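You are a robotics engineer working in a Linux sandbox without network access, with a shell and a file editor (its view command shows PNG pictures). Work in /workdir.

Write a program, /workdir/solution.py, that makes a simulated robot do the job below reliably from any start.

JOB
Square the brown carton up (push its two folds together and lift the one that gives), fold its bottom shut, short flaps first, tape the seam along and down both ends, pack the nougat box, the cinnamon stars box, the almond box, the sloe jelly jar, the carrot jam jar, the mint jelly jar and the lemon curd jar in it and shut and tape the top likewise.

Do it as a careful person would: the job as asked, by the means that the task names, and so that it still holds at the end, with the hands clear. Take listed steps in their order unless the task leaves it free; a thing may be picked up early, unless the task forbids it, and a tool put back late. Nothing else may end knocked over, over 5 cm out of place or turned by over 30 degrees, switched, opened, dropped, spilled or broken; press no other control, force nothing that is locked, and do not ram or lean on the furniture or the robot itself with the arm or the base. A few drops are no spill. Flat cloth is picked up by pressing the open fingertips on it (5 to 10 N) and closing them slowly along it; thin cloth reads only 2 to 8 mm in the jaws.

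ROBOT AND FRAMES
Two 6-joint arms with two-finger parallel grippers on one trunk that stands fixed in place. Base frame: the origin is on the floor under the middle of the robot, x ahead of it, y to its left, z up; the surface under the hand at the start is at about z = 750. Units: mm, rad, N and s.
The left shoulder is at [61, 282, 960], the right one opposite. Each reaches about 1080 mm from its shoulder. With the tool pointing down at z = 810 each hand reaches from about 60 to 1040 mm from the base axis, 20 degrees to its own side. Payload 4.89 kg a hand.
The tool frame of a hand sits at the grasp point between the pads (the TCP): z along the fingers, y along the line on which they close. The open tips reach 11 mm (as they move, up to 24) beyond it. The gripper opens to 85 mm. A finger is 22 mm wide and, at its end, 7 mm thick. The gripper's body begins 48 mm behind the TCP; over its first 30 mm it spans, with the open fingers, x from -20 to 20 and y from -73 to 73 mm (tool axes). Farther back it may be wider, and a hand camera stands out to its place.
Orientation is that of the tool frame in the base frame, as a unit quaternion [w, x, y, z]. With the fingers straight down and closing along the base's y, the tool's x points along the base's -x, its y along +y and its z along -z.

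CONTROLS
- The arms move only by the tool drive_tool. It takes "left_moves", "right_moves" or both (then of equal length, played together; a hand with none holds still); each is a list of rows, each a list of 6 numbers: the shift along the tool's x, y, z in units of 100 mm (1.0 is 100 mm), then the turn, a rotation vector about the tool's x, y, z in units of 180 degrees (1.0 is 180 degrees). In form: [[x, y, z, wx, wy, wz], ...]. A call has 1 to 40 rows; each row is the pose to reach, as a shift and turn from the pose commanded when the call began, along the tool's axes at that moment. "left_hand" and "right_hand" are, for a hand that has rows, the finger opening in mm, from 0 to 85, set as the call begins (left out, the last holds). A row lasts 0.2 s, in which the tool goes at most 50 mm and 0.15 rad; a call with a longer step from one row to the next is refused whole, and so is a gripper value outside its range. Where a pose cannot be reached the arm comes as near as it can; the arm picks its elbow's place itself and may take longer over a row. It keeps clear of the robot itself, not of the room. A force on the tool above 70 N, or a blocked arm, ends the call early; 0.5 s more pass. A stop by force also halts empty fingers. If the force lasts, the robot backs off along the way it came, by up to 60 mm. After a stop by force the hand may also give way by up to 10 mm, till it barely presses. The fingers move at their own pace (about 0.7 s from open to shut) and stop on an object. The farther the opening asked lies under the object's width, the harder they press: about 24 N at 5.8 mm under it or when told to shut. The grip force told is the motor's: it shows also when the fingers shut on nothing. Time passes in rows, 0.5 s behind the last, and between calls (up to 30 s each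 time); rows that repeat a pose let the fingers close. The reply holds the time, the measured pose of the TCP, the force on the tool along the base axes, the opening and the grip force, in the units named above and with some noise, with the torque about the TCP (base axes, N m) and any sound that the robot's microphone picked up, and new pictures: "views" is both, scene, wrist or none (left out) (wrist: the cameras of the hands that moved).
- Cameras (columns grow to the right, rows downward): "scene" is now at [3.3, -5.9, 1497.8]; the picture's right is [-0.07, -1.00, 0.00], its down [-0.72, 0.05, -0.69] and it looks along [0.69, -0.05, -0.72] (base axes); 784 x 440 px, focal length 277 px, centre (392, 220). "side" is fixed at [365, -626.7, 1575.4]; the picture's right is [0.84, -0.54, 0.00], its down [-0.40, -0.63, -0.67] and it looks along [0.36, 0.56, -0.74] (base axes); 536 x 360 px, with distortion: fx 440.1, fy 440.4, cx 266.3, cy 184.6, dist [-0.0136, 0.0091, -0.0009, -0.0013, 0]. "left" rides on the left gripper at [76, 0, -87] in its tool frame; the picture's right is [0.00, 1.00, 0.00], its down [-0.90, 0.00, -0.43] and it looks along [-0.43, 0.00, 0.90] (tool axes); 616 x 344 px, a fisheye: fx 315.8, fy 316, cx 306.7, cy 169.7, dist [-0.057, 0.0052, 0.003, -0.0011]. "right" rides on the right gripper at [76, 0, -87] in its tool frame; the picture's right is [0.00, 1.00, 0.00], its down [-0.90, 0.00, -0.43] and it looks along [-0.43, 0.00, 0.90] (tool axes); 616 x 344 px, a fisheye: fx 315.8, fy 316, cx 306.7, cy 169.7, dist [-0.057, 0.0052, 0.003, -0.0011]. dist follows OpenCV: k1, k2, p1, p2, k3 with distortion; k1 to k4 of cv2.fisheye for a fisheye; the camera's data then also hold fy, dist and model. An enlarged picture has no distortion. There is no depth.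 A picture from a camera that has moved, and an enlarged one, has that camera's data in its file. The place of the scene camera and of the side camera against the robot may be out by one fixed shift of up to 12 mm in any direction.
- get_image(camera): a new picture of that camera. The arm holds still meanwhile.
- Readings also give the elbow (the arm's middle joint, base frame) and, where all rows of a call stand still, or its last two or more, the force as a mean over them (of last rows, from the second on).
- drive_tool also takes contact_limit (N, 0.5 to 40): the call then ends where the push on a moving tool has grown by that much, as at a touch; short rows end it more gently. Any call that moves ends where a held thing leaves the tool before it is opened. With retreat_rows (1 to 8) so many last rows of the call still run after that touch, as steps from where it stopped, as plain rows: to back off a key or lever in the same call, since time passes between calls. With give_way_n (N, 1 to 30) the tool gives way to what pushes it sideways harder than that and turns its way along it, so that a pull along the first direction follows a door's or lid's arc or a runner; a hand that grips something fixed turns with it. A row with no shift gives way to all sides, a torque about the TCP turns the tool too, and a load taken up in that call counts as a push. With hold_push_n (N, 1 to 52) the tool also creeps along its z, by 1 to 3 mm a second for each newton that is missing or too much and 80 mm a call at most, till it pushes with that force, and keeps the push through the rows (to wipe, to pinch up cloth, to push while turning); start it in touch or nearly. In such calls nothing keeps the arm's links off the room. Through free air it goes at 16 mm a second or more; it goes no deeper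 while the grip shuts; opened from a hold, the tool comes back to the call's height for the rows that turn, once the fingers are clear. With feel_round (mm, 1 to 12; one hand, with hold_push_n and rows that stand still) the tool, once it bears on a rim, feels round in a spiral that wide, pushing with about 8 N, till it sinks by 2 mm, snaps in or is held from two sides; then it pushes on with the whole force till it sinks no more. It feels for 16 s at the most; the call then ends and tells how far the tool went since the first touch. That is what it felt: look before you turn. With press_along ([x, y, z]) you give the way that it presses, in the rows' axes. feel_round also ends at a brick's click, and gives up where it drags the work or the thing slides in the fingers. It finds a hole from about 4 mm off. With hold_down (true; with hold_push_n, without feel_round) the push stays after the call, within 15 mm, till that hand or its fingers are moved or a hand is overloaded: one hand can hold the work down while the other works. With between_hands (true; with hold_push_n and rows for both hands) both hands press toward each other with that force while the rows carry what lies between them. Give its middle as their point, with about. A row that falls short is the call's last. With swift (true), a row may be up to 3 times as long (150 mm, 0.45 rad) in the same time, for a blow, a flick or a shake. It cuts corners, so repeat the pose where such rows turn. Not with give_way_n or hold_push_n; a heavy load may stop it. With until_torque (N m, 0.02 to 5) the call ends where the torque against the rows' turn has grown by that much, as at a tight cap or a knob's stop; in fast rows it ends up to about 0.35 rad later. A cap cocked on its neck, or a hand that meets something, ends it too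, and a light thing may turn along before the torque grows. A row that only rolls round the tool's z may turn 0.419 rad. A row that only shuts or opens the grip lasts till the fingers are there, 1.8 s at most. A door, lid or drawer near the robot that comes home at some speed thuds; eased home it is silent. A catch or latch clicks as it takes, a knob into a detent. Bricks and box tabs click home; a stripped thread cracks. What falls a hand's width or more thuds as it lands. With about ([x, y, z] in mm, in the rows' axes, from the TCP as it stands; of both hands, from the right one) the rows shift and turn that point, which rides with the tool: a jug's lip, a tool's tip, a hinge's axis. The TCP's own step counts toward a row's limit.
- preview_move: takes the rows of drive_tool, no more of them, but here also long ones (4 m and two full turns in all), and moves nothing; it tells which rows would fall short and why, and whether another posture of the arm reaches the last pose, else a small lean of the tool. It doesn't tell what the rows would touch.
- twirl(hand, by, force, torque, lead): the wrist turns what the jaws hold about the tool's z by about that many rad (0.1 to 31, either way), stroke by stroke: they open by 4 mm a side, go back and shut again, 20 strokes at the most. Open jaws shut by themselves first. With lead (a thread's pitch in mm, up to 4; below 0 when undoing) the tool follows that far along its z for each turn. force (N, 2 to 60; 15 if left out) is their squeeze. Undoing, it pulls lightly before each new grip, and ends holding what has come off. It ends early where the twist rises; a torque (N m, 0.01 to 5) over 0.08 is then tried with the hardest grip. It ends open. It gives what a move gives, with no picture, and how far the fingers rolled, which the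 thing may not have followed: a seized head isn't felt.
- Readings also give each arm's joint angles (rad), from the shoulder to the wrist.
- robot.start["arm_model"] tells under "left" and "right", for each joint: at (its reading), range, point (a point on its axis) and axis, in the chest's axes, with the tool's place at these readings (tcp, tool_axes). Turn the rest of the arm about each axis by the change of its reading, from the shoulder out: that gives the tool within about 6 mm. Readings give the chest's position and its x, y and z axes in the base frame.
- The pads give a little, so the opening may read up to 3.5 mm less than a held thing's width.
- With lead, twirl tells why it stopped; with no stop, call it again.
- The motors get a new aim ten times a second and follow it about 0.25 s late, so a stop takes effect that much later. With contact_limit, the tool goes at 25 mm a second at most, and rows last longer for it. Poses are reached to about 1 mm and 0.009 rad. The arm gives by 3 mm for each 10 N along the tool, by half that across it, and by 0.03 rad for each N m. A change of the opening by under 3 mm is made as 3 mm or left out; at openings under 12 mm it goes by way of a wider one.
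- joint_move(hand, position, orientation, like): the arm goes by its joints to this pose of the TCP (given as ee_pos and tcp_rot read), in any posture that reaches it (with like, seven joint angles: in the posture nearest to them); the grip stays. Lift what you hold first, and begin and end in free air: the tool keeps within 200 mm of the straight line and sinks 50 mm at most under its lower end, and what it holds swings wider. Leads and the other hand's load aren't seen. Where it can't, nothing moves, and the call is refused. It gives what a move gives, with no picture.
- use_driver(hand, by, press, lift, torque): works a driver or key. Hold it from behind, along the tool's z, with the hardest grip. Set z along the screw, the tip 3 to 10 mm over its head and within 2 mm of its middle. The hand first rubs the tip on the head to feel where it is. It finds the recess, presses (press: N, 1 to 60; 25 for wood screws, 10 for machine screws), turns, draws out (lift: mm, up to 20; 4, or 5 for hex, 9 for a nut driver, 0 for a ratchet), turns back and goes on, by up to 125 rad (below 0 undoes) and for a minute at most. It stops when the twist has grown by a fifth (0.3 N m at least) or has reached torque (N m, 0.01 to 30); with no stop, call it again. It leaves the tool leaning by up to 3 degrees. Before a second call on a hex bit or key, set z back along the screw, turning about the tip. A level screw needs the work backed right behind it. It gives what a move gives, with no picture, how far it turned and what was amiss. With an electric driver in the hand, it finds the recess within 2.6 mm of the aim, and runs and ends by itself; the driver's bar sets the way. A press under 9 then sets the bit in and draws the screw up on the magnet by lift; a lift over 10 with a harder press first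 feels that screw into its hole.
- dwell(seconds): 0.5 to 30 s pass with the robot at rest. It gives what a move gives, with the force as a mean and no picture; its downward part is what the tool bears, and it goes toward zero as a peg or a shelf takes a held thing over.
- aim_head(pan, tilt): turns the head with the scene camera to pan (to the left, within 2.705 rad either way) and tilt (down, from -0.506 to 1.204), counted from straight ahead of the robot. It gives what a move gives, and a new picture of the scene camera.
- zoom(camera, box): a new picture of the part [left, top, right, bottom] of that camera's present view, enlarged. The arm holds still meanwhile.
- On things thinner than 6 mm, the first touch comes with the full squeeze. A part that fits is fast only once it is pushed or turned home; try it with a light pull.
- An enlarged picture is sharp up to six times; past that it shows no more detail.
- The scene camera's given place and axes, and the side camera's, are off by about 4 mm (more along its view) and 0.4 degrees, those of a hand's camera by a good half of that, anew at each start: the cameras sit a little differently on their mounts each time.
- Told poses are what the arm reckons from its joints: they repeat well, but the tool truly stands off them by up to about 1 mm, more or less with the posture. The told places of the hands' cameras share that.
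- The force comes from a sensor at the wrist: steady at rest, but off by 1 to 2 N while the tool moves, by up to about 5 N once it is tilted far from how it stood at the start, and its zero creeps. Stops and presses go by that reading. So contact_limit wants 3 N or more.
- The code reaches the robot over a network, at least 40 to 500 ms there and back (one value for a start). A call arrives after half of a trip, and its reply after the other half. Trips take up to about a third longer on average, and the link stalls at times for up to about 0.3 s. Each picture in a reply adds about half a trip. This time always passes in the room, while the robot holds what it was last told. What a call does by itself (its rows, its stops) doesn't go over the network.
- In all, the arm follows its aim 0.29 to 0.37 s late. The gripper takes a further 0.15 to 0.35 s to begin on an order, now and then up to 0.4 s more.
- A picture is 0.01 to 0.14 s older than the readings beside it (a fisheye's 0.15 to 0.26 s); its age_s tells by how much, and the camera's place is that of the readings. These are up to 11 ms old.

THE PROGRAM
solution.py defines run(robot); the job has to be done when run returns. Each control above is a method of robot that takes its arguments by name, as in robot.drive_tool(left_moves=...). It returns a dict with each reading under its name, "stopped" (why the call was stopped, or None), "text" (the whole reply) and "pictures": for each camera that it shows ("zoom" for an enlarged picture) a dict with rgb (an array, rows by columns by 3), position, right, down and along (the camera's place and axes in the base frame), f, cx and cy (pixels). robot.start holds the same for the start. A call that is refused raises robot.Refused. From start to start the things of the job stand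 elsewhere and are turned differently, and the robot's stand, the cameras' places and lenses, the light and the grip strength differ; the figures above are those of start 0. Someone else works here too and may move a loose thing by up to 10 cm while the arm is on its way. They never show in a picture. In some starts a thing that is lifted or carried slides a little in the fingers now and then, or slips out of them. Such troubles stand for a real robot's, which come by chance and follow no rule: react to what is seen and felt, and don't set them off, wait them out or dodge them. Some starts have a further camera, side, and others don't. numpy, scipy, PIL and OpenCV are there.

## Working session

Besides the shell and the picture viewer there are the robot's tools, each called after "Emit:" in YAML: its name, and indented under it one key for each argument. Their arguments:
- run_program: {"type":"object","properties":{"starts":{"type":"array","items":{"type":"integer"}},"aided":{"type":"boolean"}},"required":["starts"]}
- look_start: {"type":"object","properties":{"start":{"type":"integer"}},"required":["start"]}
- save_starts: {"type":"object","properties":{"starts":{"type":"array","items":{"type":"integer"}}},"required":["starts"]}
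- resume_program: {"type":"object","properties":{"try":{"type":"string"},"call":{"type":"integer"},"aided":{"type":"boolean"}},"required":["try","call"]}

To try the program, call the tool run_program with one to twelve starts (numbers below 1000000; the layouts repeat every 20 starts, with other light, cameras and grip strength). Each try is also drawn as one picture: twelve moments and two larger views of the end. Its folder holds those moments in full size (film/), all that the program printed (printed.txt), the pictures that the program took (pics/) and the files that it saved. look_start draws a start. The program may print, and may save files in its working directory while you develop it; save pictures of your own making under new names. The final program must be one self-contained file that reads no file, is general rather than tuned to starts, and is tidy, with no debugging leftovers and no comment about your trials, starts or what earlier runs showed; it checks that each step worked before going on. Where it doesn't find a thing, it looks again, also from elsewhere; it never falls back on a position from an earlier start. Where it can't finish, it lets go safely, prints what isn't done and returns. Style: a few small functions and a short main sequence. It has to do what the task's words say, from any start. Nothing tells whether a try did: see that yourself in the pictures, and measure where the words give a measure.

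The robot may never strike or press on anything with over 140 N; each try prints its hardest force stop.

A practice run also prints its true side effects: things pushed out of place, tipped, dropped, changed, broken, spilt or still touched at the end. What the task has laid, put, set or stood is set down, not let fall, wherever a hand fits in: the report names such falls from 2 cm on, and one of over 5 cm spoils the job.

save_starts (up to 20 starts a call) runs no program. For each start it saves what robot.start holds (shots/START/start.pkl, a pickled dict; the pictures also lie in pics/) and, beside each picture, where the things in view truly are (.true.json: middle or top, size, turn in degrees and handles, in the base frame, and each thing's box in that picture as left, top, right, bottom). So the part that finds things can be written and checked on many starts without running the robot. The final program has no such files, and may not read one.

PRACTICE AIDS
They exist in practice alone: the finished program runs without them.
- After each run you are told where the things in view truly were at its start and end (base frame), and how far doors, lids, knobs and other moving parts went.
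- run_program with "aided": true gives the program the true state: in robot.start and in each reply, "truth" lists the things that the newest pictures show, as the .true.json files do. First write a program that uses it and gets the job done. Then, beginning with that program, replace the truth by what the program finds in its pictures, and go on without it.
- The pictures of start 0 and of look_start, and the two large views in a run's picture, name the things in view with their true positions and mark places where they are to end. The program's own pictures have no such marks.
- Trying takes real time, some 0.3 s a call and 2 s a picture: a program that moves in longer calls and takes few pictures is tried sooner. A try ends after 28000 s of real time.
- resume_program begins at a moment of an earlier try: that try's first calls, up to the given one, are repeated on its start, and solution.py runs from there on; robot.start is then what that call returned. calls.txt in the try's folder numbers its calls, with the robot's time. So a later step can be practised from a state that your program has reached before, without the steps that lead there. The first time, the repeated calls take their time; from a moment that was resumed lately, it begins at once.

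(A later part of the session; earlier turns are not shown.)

```bash
cd /workdir && cat n/open.py n/shut.py
```

```text
# ---------------------------------------------------------------- squaring up

def work_spot(eyes):
    """Where the carton is to stand: where it lay, and well within the reach of both hands."""
    return shift(max(eyes.home[0, 3] - 50, 530), max(eyes.home[1, 3] - 20, 0), BOARD)


def blocks(eyes, but=None):
    """What stands in the hands' way, each as its top's middle and half its sides: loose things, and the leaflet behind."""
    return [(top, (31, 17) if name in BOXES else (25, 25) if name in JARS else (52, 52))
            for name, top in eyes.things.items() if name != but] + [(eyes.home @ shift(350, 0, 250), (100, 900))]


def room(pose, opening, others):
    """How far the hand stays from the nearest of the blocks."""
    finger = opening / 2 + 10
    corners = ((11, finger, 20), (-11, finger, 20), (14, finger + 18, -30), (-14, finger + 18, -30),
               (14, 73, -80), (-14, 73, -80), (-58, 14, -85), (-58, 14, -126), (89, 17, -81), (101, 17, -106),
               (45, 45, -200), (-45, 45, -200), (45, 45, -280), (-45, 45, -280))
    points = pose @ np.array([(x, y * side, z, 1) for x, y, z in corners for side in (1, 0, -1) if side or abs(x) > 14]).T
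    return min((np.abs(p[:2].T) - half).clip(p[2:3].T).max(axis=1).min() for top, half in others for p in [inv(top) @ points])


def square_up(arms, eyes):
    """Push the two folds together and lift the right one, till the walls have been at right angles."""
    def right_fold():
        return eyes.carton @ shift(y=-105 - 72.5 * cos(eyes.angle))

    def lifter(angle, squeeze, most=0):
        lean = np.interp(angle, [2, 25, 50, 90], [10, 18, 25, 38])
        y = 145 * cos(min(max(angle, most), 55)) - 145 * cos(angle) - 2 * sin(angle) + squeeze
        z = max(12, 4 + 145 * sin(angle)) + 2 * (angle > 60)
        return right_fold() @ shift(-20, y, z) @ turn('x', -lean) @ turn('z', 90) @ DOWN @ shift(11, 0, -14)

    def pusher(angle, squeeze, along, pitch):
        lean = np.interp(angle, [55, 90], [5, 25])
        z = 0.86 * (lean - 5) + 3.5 * abs(sin(pitch)) - 2
        y = 145 * cos(min(angle, 55)) + 210 + (4 * sin(angle) if angle < 70 else (4 - z * cos(angle)) / sin(angle))
        return (right_fold() @ shift(along, y - squeeze, 4 + z) @ turn('x', -lean) @ turn('y', pitch)
                @ turn('z', -90) @ DOWN @ shift(11, 0, -24))

    def both(angle, squeeze, up=0):
        return shift(z=up) @ pusher(angle, squeeze, *way), shift(z=up) @ lifter(angle, squeeze)

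    def ease_back(angle):
        """As the walls spring back, the tube may slide to the left, where both hands reach its flaps."""
        slide = shift(y=np.interp(angle, [50, 85], [np.clip(80 - eyes.carton[1, 3], 0, 58), 0]))
        return slide @ pusher(max(angle, 55), 0, *way), slide @ lifter(angle, (angle - 85) / 3.5, 92)

    ways = ((-20, 0), (10, 0), (-36, -20), (36, 20))      # where along the left fold to push, and with what pitch
    way = max(ways, key=lambda way: min(8, room(pusher(2, -4, *way), 0, blocks(eyes))))
    for _ in range(3):
        arms.move(*both(eyes.angle, -4, 110), grip={'left': 0, 'right': 0})
        expected = eyes.carton
        eyes.find_carton(FLAT, TUBE)
        if apart(eyes.carton, expected) < 8:
            break
    if eyes.angle > 28:
        return
    stages = [3.7, 4.3, 5, 6, 7, 8, 10, 12, 14, 17, 21, 25, 30, *np.linspace(36, 92, 11), 92]
    squeezes = np.interp(stages, [0, 6, 14, 30], [15, 11, 5, 0]) * np.interp(eyes.angle, [8, 20], [1, 0.5])
    lift = list(map(both, np.interp(stages, [2, 92], [eyes.angle, 92]), squeezes))
    try:
        arms.move(*zip(*(both(eyes.angle, -4, up) for up in (55, 25, 8, 2, 0)),
                       *(both(eyes.angle, part * squeezes[0]) for part in (0, 0.4, 0.75, 1, 1)), *lift[:14]))
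        if arms.force('left')[1] - arms.force('right')[1] > 50:
            arms.move(*zip(*lift[13::-1], both(eyes.angle, -4)))
            raise Failed('the fold did not give')
        arms.move(*zip(*lift[14:]))
        arms.move(*zip(*map(ease_back, range(85, 30, -7))))
    finally:
        arms.move([arms.moved('left', 0, 4), arms.moved('left', -20, 20, 90)],
                  [arms.moved('right', 0, -15), arms.moved('right', -20, -25, 80)])
    eyes.carton = eyes.carton @ shift(y=-20)
    eyes.find_carton(TUBE, FLAT)
    require(eyes.angle > 28, 'the carton did not open')


def stand_up(arms, eyes):
    """Take the lying tube by its short bottom flaps, crease it square and stand it bottom up."""
    def pinch(hand, frame, angle, back=0, rise=0):
        side, along = SIDE[hand], {'left': 2, 'right': -14}[hand] + rise
        return (frame @ shift(-103 - back, 105 * side) @ turn('x', 90 - angle) @ shift(0, 2 * side, along)
                @ turn('y', 0.55 * back - 45) @ DOWN)

    def both(steps):
        return [[pinch(hand, *step) for step in steps] for hand in HANDS]

    if not eyes.find_carton(TUBE, STANDING):
        return
    angle, spot = eyes.angle, work_spot(eyes)
    tube = eyes.carton @ shift(z=4 + 72.5 * sin(angle))
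    left, right = both([(tube, angle, *way) for way in ((42, 25), (40, 10), (40, 10), (26, 6), (12, 2), (0, 0))])
    arms.move([shift(left[-1][0, 3] - 60, left[-1][1, 3] + 70, 930) @ turn('z', -45) @ turn('y', -30) @ DOWN] + left[:3],
              [shift(right[-1][0, 3] - 55, right[-1][1, 3] - 50, 930) @ turn('y', -25) @ turn('z', 45) @ DOWN] + right[:3],
              grip={'left': 38, 'right': 32})
    arms.move(left[3:], right[3:], contact_limit=25)
    arms.grip(left=0, right=0)
    if apart(arms.pose('right'), right[-1]) > 10 or not all(1.5 < arms.width(hand) < 8 for hand in HANDS):
        arms.grip(left=20, right=20)
        arms.move(left[::-1], right[::-1])
        raise Failed('the fingers missed a flap')
    arms.carrying = set(HANDS)
    place = shift(-30, 0, 121) @ spot
    above = shift(z=28) @ place
    steps = [(blend(tube, above, min(1, k / 8)) @ turn('y', 7.5 * max(0, k - 2)), angle + (90 - angle) * k / 14) for k in range(1, 15)]
    steps += [(above @ turn('z', (90 - a) / 2) @ turn('y', 90), a) for a in [135] * 7 + [90]]
    arms.move(*both(steps + [(shift(z=z) @ place @ turn('y', 90), 90) for z in (18, 12)]))
    arms.move(*both([(shift(z=z) @ place @ turn('y', 90), 90) for z in (8, 4, 0, -3)]), contact_limit=4)
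    arms.carrying = set()
    arms.grip(right=44)
    held = inv(place) @ arms.aim['left']
    swing = [blend(place, shift(z=121) @ spot, min(1, k / 6)) @ turn('z', 90 * k / 11) @ held for k in range(12)]
    clear, wait = arms.moved('right', -20, -40, 90), spot @ shift(60, -190, 308) @ turn('x', 20) @ turn('z', 90) @ DOWN
    arms.move(swing, [blend(clear, wait, k / 11) for k in range(12)])
    arms.grip(left=50)
    arms.move([arms.moved('left', 0, 20, 60), arms.moved('left', -20, 110, 80)])
    eyes.carton = spot
    require(eyes.find_carton(STANDING, TUBE) and abs(eyes.angle - 90) < 15, 'the carton does not stand square')


# ---------------------------------------------------------------- folding and taping

def fold_short_flaps(arms, top):
    """Fold both short flaps; the open right hand ends holding the two down."""
    def on_flap(angle, radius, gap):
        return radius * sin(angle) - gap * cos(angle), radius * cos(angle) + gap * sin(angle)

    def far(angle, radius, gap=0):
        inward, up = on_flap(angle, radius, 2 + gap)
        across = np.interp(angle, [30, 70], [0, -33])
        return top @ shift(64.5 - inward, across, up - 4.5) @ turn('x', 8) @ turn('z', 90) @ DOWN @ tip(85)

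    def near(angle, radius, gap=0):
        inward, up = on_flap(angle, radius, 2 + gap + 11 * abs(cos(angle + 35)))
        return top @ shift(inward - 107, 5, up - 6) @ turn('y', -35) @ DOWN @ tip()

    angles = (0, 15, 30, 45, 58, 70, 82, 92, 99, 99)
    arms.move([near(0, 110, 20), near(0, 75, 20), near(0, 50, 20), near(0, 48, 8)]
              + [near(min(98, 1.12 * a), 48) for a in angles],
              [far(0, 110, 22), far(0, 80, 22), far(0, 58, 22), far(0, 58, 8)]
              + [far(a, np.interp(a, [45, 90], [58, 64])) for a in angles], grip={'left': 0, 'right': 85})
    arms.move([top @ shift(-95, 5, 98) @ turn('y', -35) @ DOWN @ tip(), from_side('left', top, 150, 100)])


def from_side(hand, top, out, up, lean=45):
    """A shut hand leaning in over a long side, its tips that far out from the seam and up from the top."""
    side = SIDE[hand]
    return top @ shift(0, out * side, up) @ turn('x', -lean * side) @ turn('z', -90 * side) @ DOWN @ tip()


def fold_long_flaps(arms, top):
    """Crease the long flaps one after the other; let go, they keep the short ones down."""
    arc = ((145, 95), (138, 50), (120, 48), (103, 58), (87, 67), (73, 72), (63, 70), (53, 64), (44, 56), (37, 45),
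           (32, 32), (29, 19), (28, 10), (28, 5))
    arms.move([from_side('left', top, *point) for point in (*arc, (28, 0), (28, 0))])
    arms.press_down('left', 20)
    arms.move(right=[arms.moved('right', z=50), arms.moved('right', z=105)])
    arms.move(right=[from_side('right', top, *point) for point in (*arc, (28, 5))], grip={'right': 0})
    arms.move(*([from_side(hand, top, *point) for point in ((45, 30), (70, 55), (110, 110))] for hand in HANDS))


def fold_shut(arms, eyes):
    right, _, left, _ = eyes.state[2]
    held_down, sprung_up = (right, 95, left, 95), (right, 0, left, 0)
    if not eyes.find_carton(*eyes.flaps(sprung_up, CREASED)):
        return
    fold_short_flaps(arms, eyes.top())
    require(eyes.find_carton(*eyes.flaps(held_down, sprung_up)), 'the short flaps did not fold')
    fold_long_flaps(arms, eyes.top())
    require(eyes.find_carton(*eyes.flaps(CREASED, sprung_up)), 'the long flaps did not fold')


def hold_seam(arms, top):
    """The left hand's two fingertips press both long flaps down near the robot's end."""
    arms.move([top @ shift(-60, 0, up) @ turn('y', -40) @ DOWN @ tip(56) for up in (92, 52, 39, 29, 19, 11, 5, 3, 3)],
              grip={'left': 56})
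    arms.press_down('left', 20)


def hold_behind(arms, top):
    """The left hand gets out of the gun's way and holds the carton down behind it."""
    arms.move(top @ shift(-25, 10, 35) @ inv(top) @ arms.aim['left'], grip={'left': 62})
    arms.move([top @ shift(-55, 105, 45) @ turn('z', -45) @ turn('y', -42) @ DOWN @ tip(),
               from_side('left', top @ shift(70), 71, 39)], grip={'left': 0})
    arms.move([from_side('left', top @ shift(80), 16, up) for up in (25, 17, 11, 7, 3, 2, 2)])
    arms.press_down('left', 22)


# From the middle of the tape roll's upper face to the roller, and from the roller to the hand on the handle.
ROLLER, GUN_GRASP = shift(103.6, -59.6, -24), shift(-194, 33.3, 1) @ turn('y', -45) @ DOWN


def roller_at(top, along, up, lean, aside=0):
    """The hand's pose that holds the gun over the seam with its roller there."""
    return top @ shift(along, aside, up) @ turn('y', lean) @ turn('x', 90) @ GUN_GRASP


def take_gun(arms, eyes):
    for _ in range(4):
        look = eyes.things[GUN] @ shift(-30, -10, 130) @ DOWN
        arms.move(right=[*unwound(arms.aim['right'], shift(z=70) @ look), look], grip={'right': 44})
        if eyes.confirm(GUN, 'right'):
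            break
    grasp = eyes.things[GUN] @ ROLLER @ GUN_GRASP
    arms.move(right=[shift(z=up) @ grasp for up in (75, 55)])
    arms.close_in('right', shift(z=45) @ grasp, grasp)
    arms.grip(right=0)
    require(18 < arms.width('right') < 26, 'the fingers missed the handle of the gun')
    arms.carrying = {'right'}
    eyes.borrowed.setdefault(GUN, eyes.things[GUN])
    arms.move(right=[shift(0, -40, 180) @ grasp, roller_at(eyes.top(), -30, 60, 52, -170)], step=40)


def gun_sits_straight(view):
    """The end of the handle fills the hand's picture nearly to the top, unless the gun has tipped in the fingers."""
    rays = np.array([(x, y, 30) for x in range(-3, 4) for y in (-13.5, -13, -12.5)])
    return view.coloured(view.eye + rays @ view.axes, (-15, 25, 0.2, 3)).mean() > 0.4


def put_gun_back(arms, eyes):
    grasp = eyes.borrowed[GUN] @ ROLLER @ GUN_GRASP
    arms.move(right=[roller_at(eyes.top(), -30, 60, 52, -170), shift(0, -40, 180) @ grasp]
              + [shift(z=z) @ grasp for z in (90, 60, 40, 25, 10, 3, 0)])
    arms.carrying, eyes.things[GUN] = set(), eyes.borrowed.pop(GUN)
    arms.grip(right=44)
    arms.move(right=[shift(z=up) @ grasp for up in (40, 170)])


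def bear_on(arms, pose, normal, depth, give):
    """Press the roller on a face. pose(depth) aims that far behind it; the depth that is right comes back."""
    free = arms.force('right') @ normal
    for _ in range(5):
        arms.move(right=[pose(depth)] * 2, step=8)
        missing = 6.5 - (arms.force('right') @ normal - free)
        depth += give * missing
        if abs(missing) < 2:
            return depth
    raise Failed('the roller found no hold on the carton')


def roll_tape(arms, top):
    """Roll the tape up the far wall, along the seam and down the near wall, and cut it there."""
    def roll(*points):
        arms.move(right=[roller_at(top, *point) for point in points])

    ahead, upward = top[:3, 0], top[:3, 2]
    roll((130, 60, 60, -90), (140, 10, 85), (132, -48, 96), (132, -48, 96))
    far = 121 - bear_on(arms, lambda depth: roller_at(top, 121 - depth, -48, 96), ahead, 11, 1.5)
    roll(*((far, up, 96) for up in (-37, -26, -15, -5)))
    roll((far + 3, 2, 92), (far + 8, 10, 86), (far + 5, 16, 79), (far - 3, 17, 71), *[(far - 12, 17, 62)] * 2)
    up = 12 - bear_on(arms, lambda depth: roller_at(top, far - 12, 12 - depth, 62), upward, 5, 0.8)
    roll(*((along, up, 62) for along in (88, 74, 58, 42, 28)))
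    hold_behind(arms, top)
    edge = far - 220
    corner = ((5, -3.5), (-1, -3), (-6, 1), (-12, 4), (-17, 1), (-19, -6), (-18, -14), (-18, -14))
    roll(*zip(np.linspace(16, edge + 14, 8), np.linspace(up, up - 3.5, 8), np.linspace(60, 35, 8)),
         *((edge + a, up + b, 35) for a, b in corner))
    near = edge - 12 + bear_on(arms, lambda depth: roller_at(top, edge - 12 + depth, -6, 35), -ahead, 8, 0.9)
    arms.heard = ''
    roll(*((near, -down, 35) for down in (14, 24, 34, 43, 50)), *((near + 1, -50, lean) for lean in (40, 45, 49, 52, 52)))
    if 'snap' not in arms.heard:
        roll(*((near + 3, -50, lean) for lean in (55, 58, 58)))
    roll((near - 12, -50, 52), (near - 30, -40, 52))


def tape_colour(view, top, places):
    """How much deeper than the bare card's the colour is on both sides of the seam, at these places (along, up)."""
    points = np.array([[(x, y, z, 1) for y in (-9, 9, -50, 50)] for x, z in places]) @ top.T
    depth = abs(view.tint(points[..., :3]))
    return depth[:, :2] - depth[:, 2:].min(axis=1, keepdims=True)


def is_taped(arms, eyes):
    """Whether the tape lies all along the seam and down both ends."""
    if not eyes.find_carton(*eyes.flaps(SHUT, CREASED)):
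        return False
    top = eyes.top()
    if tape_colour(eyes.scene(), top, [(x, 0) for x in range(-98, 99, 14)] + [(-109, -14), (-109, -32)]).min() < 0.25:
        return False
    behind = top @ shift(120, 20, 90) @ turn('z', -150) @ DOWN
    arms.move([shift(-60, 120, 40) @ behind, behind])
    view = eyes.hand('left')
    arms.park('left')
    return tape_colour(view, top, [(109, -down) for down in range(14, 39, 4)]).mean() > 0.06


def lay_tape(arms, eyes):
    take_gun(arms, eyes)
    for _ in range(2):
        if gun_sits_straight(eyes.hand('right')):
            break
        put_gun_back(arms, eyes)
        take_gun(arms, eyes)
    try:
        eyes.find_carton(*eyes.flaps(CREASED, SHUT))
        hold_seam(arms, eyes.top())
        roll_tape(arms, eyes.top())
    finally:
        if arms.carrying:
            arms.move([arms.moved('left', z=12), arms.moved('left', 0, 60, 70), arms.moved('left', -60, 190, 150)],
                      [arms.aim['right'], arms.moved('right', 10, -120, 45)])
            put_gun_back(arms, eyes)


def tape_shut(arms, eyes):
    if not is_taped(arms, eyes):
        lay_tape(arms, eyes)
        require(is_taped(arms, eyes), 'the tape does not lie along the seam and down both ends')
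    if GUN in eyes.borrowed:      # it slipped on its way back
        take_gun(arms, eyes)
        put_gun_back(arms, eyes)
```

```bash
cd /workdir && cat n/spy.py n/x11.py; cat t_lie.py t_lie2.py t_lie3.py; cat mk.sh; cat data.py
```

```text
# ---- dev only
import sys, time, pickle
KN = {}; LAST = {}
def V(*a): return np.array(a, float)
def r1(a): return ' '.join('%.1f' % x for x in np.ravel(a))
class Spy:
    def __init__(s, robot): s.r, s.start, s.Refused, s.n, s.t = robot, robot.start, robot.Refused, 0, 0; s.P = {}; s.note(robot.start)
    def note(s, reply):
        T = reply.get('truth') or []
        for t in T['things'] if isinstance(T, dict) else T:
            n = t['name']; KN[n] = t
            if n.endswith(('jar', 'box', 'gun')):
                o = LAST.setdefault(n, t)
                if norm(V(*o['centre']) - t['centre']) > 2.5 or abs(o['tilt'] - t['tilt']) > 2:
                    print(f"   #{s.n} ~ {n} {o['centre']} -> {t['centre']} yaw {t['yaw']} tilt {t['tilt']}"); LAST[n] = t
    def __getattr__(s, name):
        def f(**k):
            l = getattr(s.r, name)(**k); s.n += 1; s.t = l.get('time', s.t)
            if name == 'drive_tool':
                odd = [re.sub('the force on the tool changed by as much.*', 'TOUCH', x)[:200] for x in l['text'].split('\n') if not x.startswith(('stops so far', 'left_', 'right_', 'time', 'chest', 'head', 'left joints', 'right joints'))]
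                print(f'  #{s.n} t{s.t:.0f}', *[f"{h[0].upper()}{len(k[h + '_moves'])} [{r1(l[h + '_ee_pos'])}] F[{r1(l[h + '_ft_force'])}] w{l[h + '_gripper_width']} g{l[h + '_grasp_force']}" for h in HANDS if h + '_moves' in k], odd or '')
            s.note(l); s.P.update({h: (l[h + '_ee_pos'], l[h + '_tcp_rot'], l[h + '_gripper_width']) for h in HANDS if h + '_ee_pos' in l})
            for cam, pic in (l.get('pictures') or {}).items():
                pickle.dump(dict(tag=STEP[0], cam=cam, pic=pic, known=dict(KN), n=s.n, offset=STEP[1] and dict(STEP[1].offset, scene=STEP[1].correction), hand={h: s.P.get(h) for h in HANDS}), open('k%03d.pkl' % s.n, 'wb'))
            return l
        return f
STEP = ['', None]
def true_carton(state):
    K = KN
    if state[0] == 'lying':
        a = K.get('brown carton left wall', K.get('brown carton right wall'))['now']; t = K['brown carton inside']; yaw = t['yaw'] + 90
        c = shift(*t['top']) @ turn('z', yaw) @ shift(42, -72.5 * cos(a)); return V(c[0, 3], c[1, 3], yaw, a)
    t = K['brown carton']; psi = (t['yaw'] + 90) % 180 - 90
    a = 90 if state[0] == 'upright' else 180 - K['brown carton back wall']['now']
    c = shift(*t['centre']) @ turn('z', psi) @ shift(72.5 * cos(a), 72.5 * sin(a) + 2); return V(c[0, 3], c[1, 3], psi, a)
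_fc, _fit_carton, _fit_top, _fit, _worked, _run, _taped = Eyes.find_carton, fit_carton, fit_top, fit, worked, run, tape_colour
SC = []
def fit(*a):
    r = _fit(*a); SC.append(r[1]); return r
def fit_carton(*a):
    r = _fit_carton(*a); QS.append('%.0f' % (100 * r[1])); return r
QS = []
def find_carton(s, *states):
    QS.clear()
    try: r = _fc(s, *states)
    except Failed: print('   carton NOT FOUND', QS); raise
    mine = V(*s.carton[:2, 3], yaw_of(s.carton), s.angle)
    try: err = r1(mine - true_carton(s.state))
    except Exception: err = '-'
    flaps = ' '.join(f"{''.join(w[0] for w in n.replace('back', 'K').split()[2:4])}{t['now']:.0f}" for n, t in KN.items() if 'flap' in n and abs(t['now']) > 3)
    print(f'   carton {r} {s.state[0]} {s.state[2]} [{r1(mine)}] err [{err}] q{"/".join(QS)} | {flaps}')
    return r
Eyes.find_carton = find_carton
def fit_top(view, name, *a):
    r = _fit_top(view, name, *a); err = ''
    C = [t for n, t in KN.items() if n.endswith(name[-3:]) and (name in JARS or name in n)]
    if r is not None and C:
        t = min(C, key=lambda t: norm(r[:2, 3] - t['centre'][:2])); P = shift(*t['centre']) @ turn('z', t['yaw'])
        err = r1(r[:2, 3] - (P @ shift(38.4, 9.1) if name == GUN else P)[:2, 3]) + ('' if name in JARS else ' y%.1f' % ((yaw_of(r) - t['yaw'] + 90) % 180 - 90)) + (' ' + t['name'][:5] if name in JARS else '')
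    print(f"   top {name[:6]} {'wrist' if 'model' in view.camera else 'scene'} q{100 * SC[-1]:.0f}", None if r is None else f'[{r1(r[:3, 3])}] err [{err}]')
    return r
def tape_colour(view, top, places):
    r = _taped(view, top, places); print('   taped min %.2f mean %.2f:' % (r.min(), r.mean()), ' '.join('%.0f' % (100 * v) for v in r.min(axis=1))); return r
_gss = gun_sits_straight
def gun_sits_straight(view):
    r = _gss(view); print('   gun straight', r, KN['red tape gun']['yaw'], KN['red tape gun']['tilt']); return r
def worked(step, arms, eyes):
    STEP[:] = [n for n, s in STEPS if s is step][0], eyes
    print(f'== {STEP[0]} #{arms.robot.n} t{arms.robot.t:.0f} w{time.time() - T0:.0f}')
    r = _worked(step, arms, eyes)
    if step is calibrate: print('   offsets', *[f'{k} [{r1(v)}]' for k, v in eyes.offset.items()], r1(eyes.correction[:3, 3]), 'yaw %.2f' % yaw_of(eyes.correction))
    return r
def run(robot):
    global T0
    T0 = time.time(); sys.stdout = open('log.txt', 'w', buffering=1)
    _run(Spy(robot)); print(f'END w{time.time() - T0:.0f}')

RNG = np.random.default_rng(int(time.time() * 1000) % 100000)
_confirm = Eyes.confirm
def confirm(s, name, hand):
    if is_lying(s.things[name]):
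        s.hand(hand); return True
    return _confirm(s, name, hand)
Eyes.confirm = confirm
def topple(arms, eyes, name):
    thing, hand = eyes.things[name], hand_for(eyes, eyes.things[name])
    holds = [turn('z', h) @ shift(z=-22) @ turn('y', t) @ DOWN @ shift(z=-12) for t in (-45, 45) for h in (range(0, 360, 15) if name in JARS else (90, 270))]
    hold = max(holds, key=lambda h: ease(eyes, name, hand, thing @ h, width_of(name, h)) + RNG.uniform(0, 3))
    print('   hold ease', ease(eyes, name, hand, thing @ hold, width_of(name, hold)))
    if ease(eyes, name, hand, thing @ hold, width_of(name, hold)) < 2: return False
    half = 25 if name in JARS else 17
    side = np.sign(hold[0, 2] * hold[1, 1] - hold[1, 2] * hold[0, 1])
    lie = lambda a, d, sg: shift(*thing[:2, 3] + d, BOARD + half) @ turn('z', a) @ turn('y', 90 * sg) @ turn('z', -yaw_of(hold @ DOWN)) @ shift(z=30)
    others = [t for n, t in eyes.things.items() if n != name]
    P = [lie(RNG.uniform(0, 360), RNG.uniform(-35, 35, 2), sg) for _ in range(60) for sg in (1, -1)]
    P = [p for p in P if (p @ hold)[2, 2] < 0 and all(norm((p @ shift(z=-30) - t)[:2, 3]) > 80 for t in others) and abs((p @ shift(z=-30) - eyes.home)[1, 3]) > 225 - 150 * (abs((p - eyes.home)[0, 3]) > 170)
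         and abs((p @ shift(z=-30) - eyes.home)[0, 3] - 10) < 140 and abs((p @ shift(z=-30) - eyes.home)[1, 3] + 44) < 380 and ease(eyes, name, hand, p @ hold, width_of(name, hold)) > 5]
    if not P: print('   no place'); return False
    if not take(arms, eyes, name, hand, hold): return False
    carry(arms, eyes, name, hand, hold, P[0])
    return True
def lie_test(arms, eyes, name):
    first = eyes.things[name]
    if not is_lying(first) and topple(arms, eyes, name):
        hand, p = hand_for(eyes, first), eyes.things[name]
        g = first @ choose_grip(eyes, name, first)[1]
        arms.move(**{hand: [*unwound(arms.aim[hand], lifted(eyes, g)), g @ shift(z=-110)]}, grip={hand: 70}); eyes.hand(hand)
        arms.move(**{hand: [lifted(eyes, g), *unwound(g, shift(660, 280 * SIDE[hand], 1060) @ DOWN)]}); eyes.hand(hand)
        arms.park(*HANDS); eyes.scene(330)
        t = [v for n, v in KN.items() if n.endswith(name)][0]
        print('   LYING', name, r1(p[:3, 2]), r1((p @ shift(z=-31))[:3, 3]), t['centre'], t['yaw'], t['tilt'])
        eyes.things[name] = shift(*t['centre']) @ turn('z', np.degrees(np.arctan2(p[1, 2], p[0, 2])) + 90) @ turn('x', 90) @ shift(z=HEIGHT[name] / 2)
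    if is_lying(eyes.things[name]):
        stand_free(arms, eyes, name); eyes.scene(330)
        t = [v for n, v in KN.items() if n.endswith(name)][0]
        print('   STOOD', name, r1(eyes.things[name][:3, 3]), t['centre'], t['yaw'], t['tilt'])
def flat_ease(eyes, *a, _e=ease):
    keep = eyes.carton; eyes.carton = keep @ shift(z=-160)
    try: return _e(eyes, *a)
    finally: eyes.carton = keep
ease = flat_ease
place_for = lambda eyes, name: BOX_PLACES[BOXES.index(name)] if name in BOXES else JAR_PLACES[JARS.index(name)]
STEPS = (*STEPS[:2], *((f'lie {name}', partial(lie_test, name=name)) for name in (*BOXES, *JARS)), ('park', park))
from data import *
import re
src=open('solution.py').read(); exec(src[:src.index('# ---- dev only')] if '# ---- dev only' in src else src)
def cases():
    out=[]
    for s in (23,44,29,50,73,36):
        D=load(f'044_start{s}'); log=open(f'runs/044_start{s}/log.txt').read()
        ax={m[1]:np.array([float(m[2]),float(m[3])]) for m in re.finditer(r'LYING (.*?) (-?\d\.\d) (-?\d\.\d) ',log)}
        for d in D:
            name=d['tag'][4:]
            if name not in BOXES+JARS: continue
            t=[v for n,v in d['known'].items() if n.endswith(name)][0]
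            if t['tilt']>80 and t['centre'][2]<790:
                yaw=t['yaw']
                if name in JARS:
                    a=np.degrees(np.arctan2(ax[name][1],ax[name][0]))+90; yaw=yaw if abs((yaw-a+180)%360-180)<90 else yaw+180
                out.append((d,name,t,yaw))
    for d in load('035_start49'):
        if d['n']>=164: out.append((d,'lemon curd jar',d['known']['lemon curd jar'],90))
    return out
def view_of(d):
    if d['cam']=='zoom': return View(d['pic'],d['offset']['scene'])
    p,q,w=d['hand'][d['cam']]; R=Rotation.from_quat(np.roll(q,-1)).as_matrix()
    return View(d['pic'],shift(*R@d['offset'][d['cam']]))
if __name__=='__main__':
    C=cases(); print(len(C)); ims=[]
    for d,name,t,yaw in C[:96:2]:
        v=view_of(d); c=v.pixels(np.array(t['centre'])); r=int(55*v.camera['f']/norm(v.eye-t['centre']))
        im=np.pad(d['pic']['rgb'],((300,300),(300,300),(0,0)))
        if v.frames(np.array(t['centre'])): ims.append(im[int(c.imag)+300-r:int(c.imag)+300+r,int(c.real)+300-r:int(c.real)+300+r])
    sheet(ims[:40],10,140)
from t_lie import *
import time
def saddle(radius,start,end):
    a=np.linspace(-90,90,8); arc=np.c_[radius*sin(a),0*a,radius*cos(a)]
    return np.r_[arc+[0,start,0],arc[::-1]+[0,end,0]]
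LAB=(-65,180,0,0.45)
def model(name):
    if name in BOXES:
        return ([oblong(62,60)+[0,0,17],oblong(50,33)+[0,0,17]],17)
    return ([saddle(22.5,-32,-21),saddle(21.5,-8,29)],25)
if __name__=='__main__':
    C=cases(); ims=[]
    for d,name,t,yaw in C:
        v=view_of(d); c=np.array(t['centre'],float)
        if not v.frames(c): continue
        local=np.array(model(name)[0]); shape=partial(placed,local=local)
        g=np.c_[grid(c,9,3),[yaw]*len(grid(c,9,3))]
        val,sc=fit(v,shape,g,[3,3,0,4],2.5)
        up=find_top(v,name,grid(np.r_[c[:2],BOARD],90,4)); 
        el=np.degrees(np.arcsin((v.eye-c)[2]/norm(v.eye-c)))
        r=int(55*v.camera['f']/norm(v.eye-c)); pc=v.pixels(c)
        im=np.pad(d['pic']['rgb'],((300,300),(300,300),(0,0)))[int(pc.imag)+300-r:int(pc.imag)+300+r,int(pc.real)+300-r:int(pc.real)+300+r]
        im=cv2.resize(im,(200,200),interpolation=cv2.INTER_CUBIC)
        for poly in shape(val[None])[0]:
            px=(v.pixels(poly)-(int(pc.real)+1j*int(pc.imag))+(r+.5)*(1+1j))*100/r-.5-.5j
            cv2.polylines(im,[np.c_[px.real,px.imag].round().astype(np.int32)],True,(0,255,255),1)
        cv2.putText(im,'%.0f %s'%(100*sc,'UP' if up is not None else ''),(2,18),0,.6,(255,0,255),2)
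        ims.append((name,im)); 
        print(name[:4],d['cam'][:1],'d%.0f el%.0f q%.0f'%(norm(v.eye-c),el,100*sc),np.round(val[:2]-c[:2]),'%.0f'%(val[3]-yaw),'UP' if up is not None else '',end=' | ')
    sheet([i for n,i in ims if n in JARS][:32],8,175)
from t_lie2 import *
import sys
PAPERS = dict(zip(BOXES, (RED, BLUE, WHITE)))
def lying_find(view,name,spots):
    outl,h=model(name)
    if name in BOXES: patches=[(np.r_[oblong(48, 5) + [0, 23, 17], oblong(48, 5) + [0, -23, 17]], PAPERS[name])]; H=range(0,180,12)
    else: patches=[(oblong(26, 22) + [0, 11, 17], FILLINGS[name]), (oblong(26, 4) + [0, -26, 19], GOLD)]; H=range(0,360,12)
    spots=spots+[0,0,h]
    spots=spots[view.frames(spots)&(view.coloured(spots[:,None]+ring(23)+[0,0,15],patches[0][1]).sum(axis=1)>1)]
    if not len(spots): return None,0,0
    g=np.c_[np.repeat(spots,len(H),axis=0),np.tile(H,len(spots))]
    share=np.mean([view.coloured(placed(g,p[None]),c).mean(axis=(1,2)) for p,c in patches],axis=0)
    val,sc=fit(view,partial(placed,local=np.array(outl)),g[np.argsort(-share)[:3000]],[3,3,0,4],2.5)
    return val,sc,np.mean([view.coloured(placed(val[None],p[None]),c).mean() for p,c in patches])
def upright(view,name,spots):
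    _, inside, colour, height, headings = TOPS[name]
    spots = spots + [0, 0, height]
    spots = spots[view.frames(spots) & (view.coloured(spots[:, None] + ring(10)[::4], colour).sum(axis=1) > 2)]
    if not len(spots): return None,0,0
    guesses = np.c_[np.repeat(spots, len(headings), axis=0), np.tile(headings, len(spots))]
    share = view.coloured(placed(guesses, inside[None]), colour).mean(axis=(1, 2))
    if share.max()<=.7: return None,0,share.max()
    val,sc=fit(view,partial(placed,local=np.array(TOPS[name][0])),guesses[share > share.max() - 0.1],[3, 3, 0, 4 * (name not in JARS)], 2.5)
    return val,sc,share.max()
def spots_for(d,name,view):
    K=d['known']; home=np.array(K['brown carton inside']['top'],float)+[42,-72.5,0]; home[2]=BOARD
    if 'home' in d: home=d['home']
    s=grid(home,540,4); s=s[abs(s[:,0]-home[0]-25)<240]
    s[:,2]-=12*(abs(s[:,:2]-home[:2]-[10,-44.5])>[180,420]).any(axis=1)
    for n,t in K.items():
        if n.endswith(('jar','box')) and not n.endswith(name): s=s[norm(s[:,:2]-t['centre'][:2],axis=1)>45]
    s=s[norm(s[:,:2]-K['red tape gun']['centre'][:2]-[38,9],axis=1)>60]
    return s[norm(s-view.eye,axis=1)<400] if view.fisheye else s
if __name__=='__main__':
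  for d,name,t,yaw in cases()[int(sys.argv[1])::2]:
    v=view_of(d); c=np.array(t['centre'],float); S=spots_for(d,name,v); t0=time.time()
    a=lying_find(v,name,S); t1=time.time()-t0; b=upright(v,name,S)
    vis=v.frames(c) and (not v.fisheye or norm(c-v.eye)<390)
    e=lambda r:'--' if r[0] is None else '%.0f'%norm(r[0][:2]-c[:2])
    print(f"{name[:4]} {d['cam'][0]}{norm(v.eye-c):.0f}{'' if vis else 'X'} L e{e(a)} y{(a[0][3]-yaw+90*(2-(name in BOXES)))%(360-180*(name in BOXES))-90*(2-(name in BOXES)) if a[0] is not None else 0:.0f} q{100*a[1]:.0f} s{100*a[2]:.0f} U e{e(b)} q{100*b[1]:.0f}",end=' | ')
#!/bin/bash
cd /workdir; cat "${@/#/n/}" > solution.py; python3 -m py_compile solution.py
import pickle,glob,cv2,numpy as np
def load(pat,*tags):
    out=[]
    for f in sorted(glob.glob(f'/workdir/runs/{pat}/k*.pkl')):
        d=pickle.load(open(f,'rb')); d['run']=f.split('/')[-2]; d['file']=f
        if not tags or any(d['tag'].startswith(t) for t in tags): out.append(d)
    return out
def sheet(ims,cols,w,name='m'):
    h=round(w*ims[0].shape[0]/ims[0].shape[1]); ims=[cv2.resize(np.ascontiguousarray(i[...,::-1]),(w,h),interpolation=cv2.INTER_AREA) for i in ims]
    while len(ims)%cols: ims.append(ims[0]*0)
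    cv2.imwrite(f'/workdir/v/{name}.png',np.vstack([np.hstack(ims[i:i+cols]) for i in range(0,len(ims),cols)]))
```

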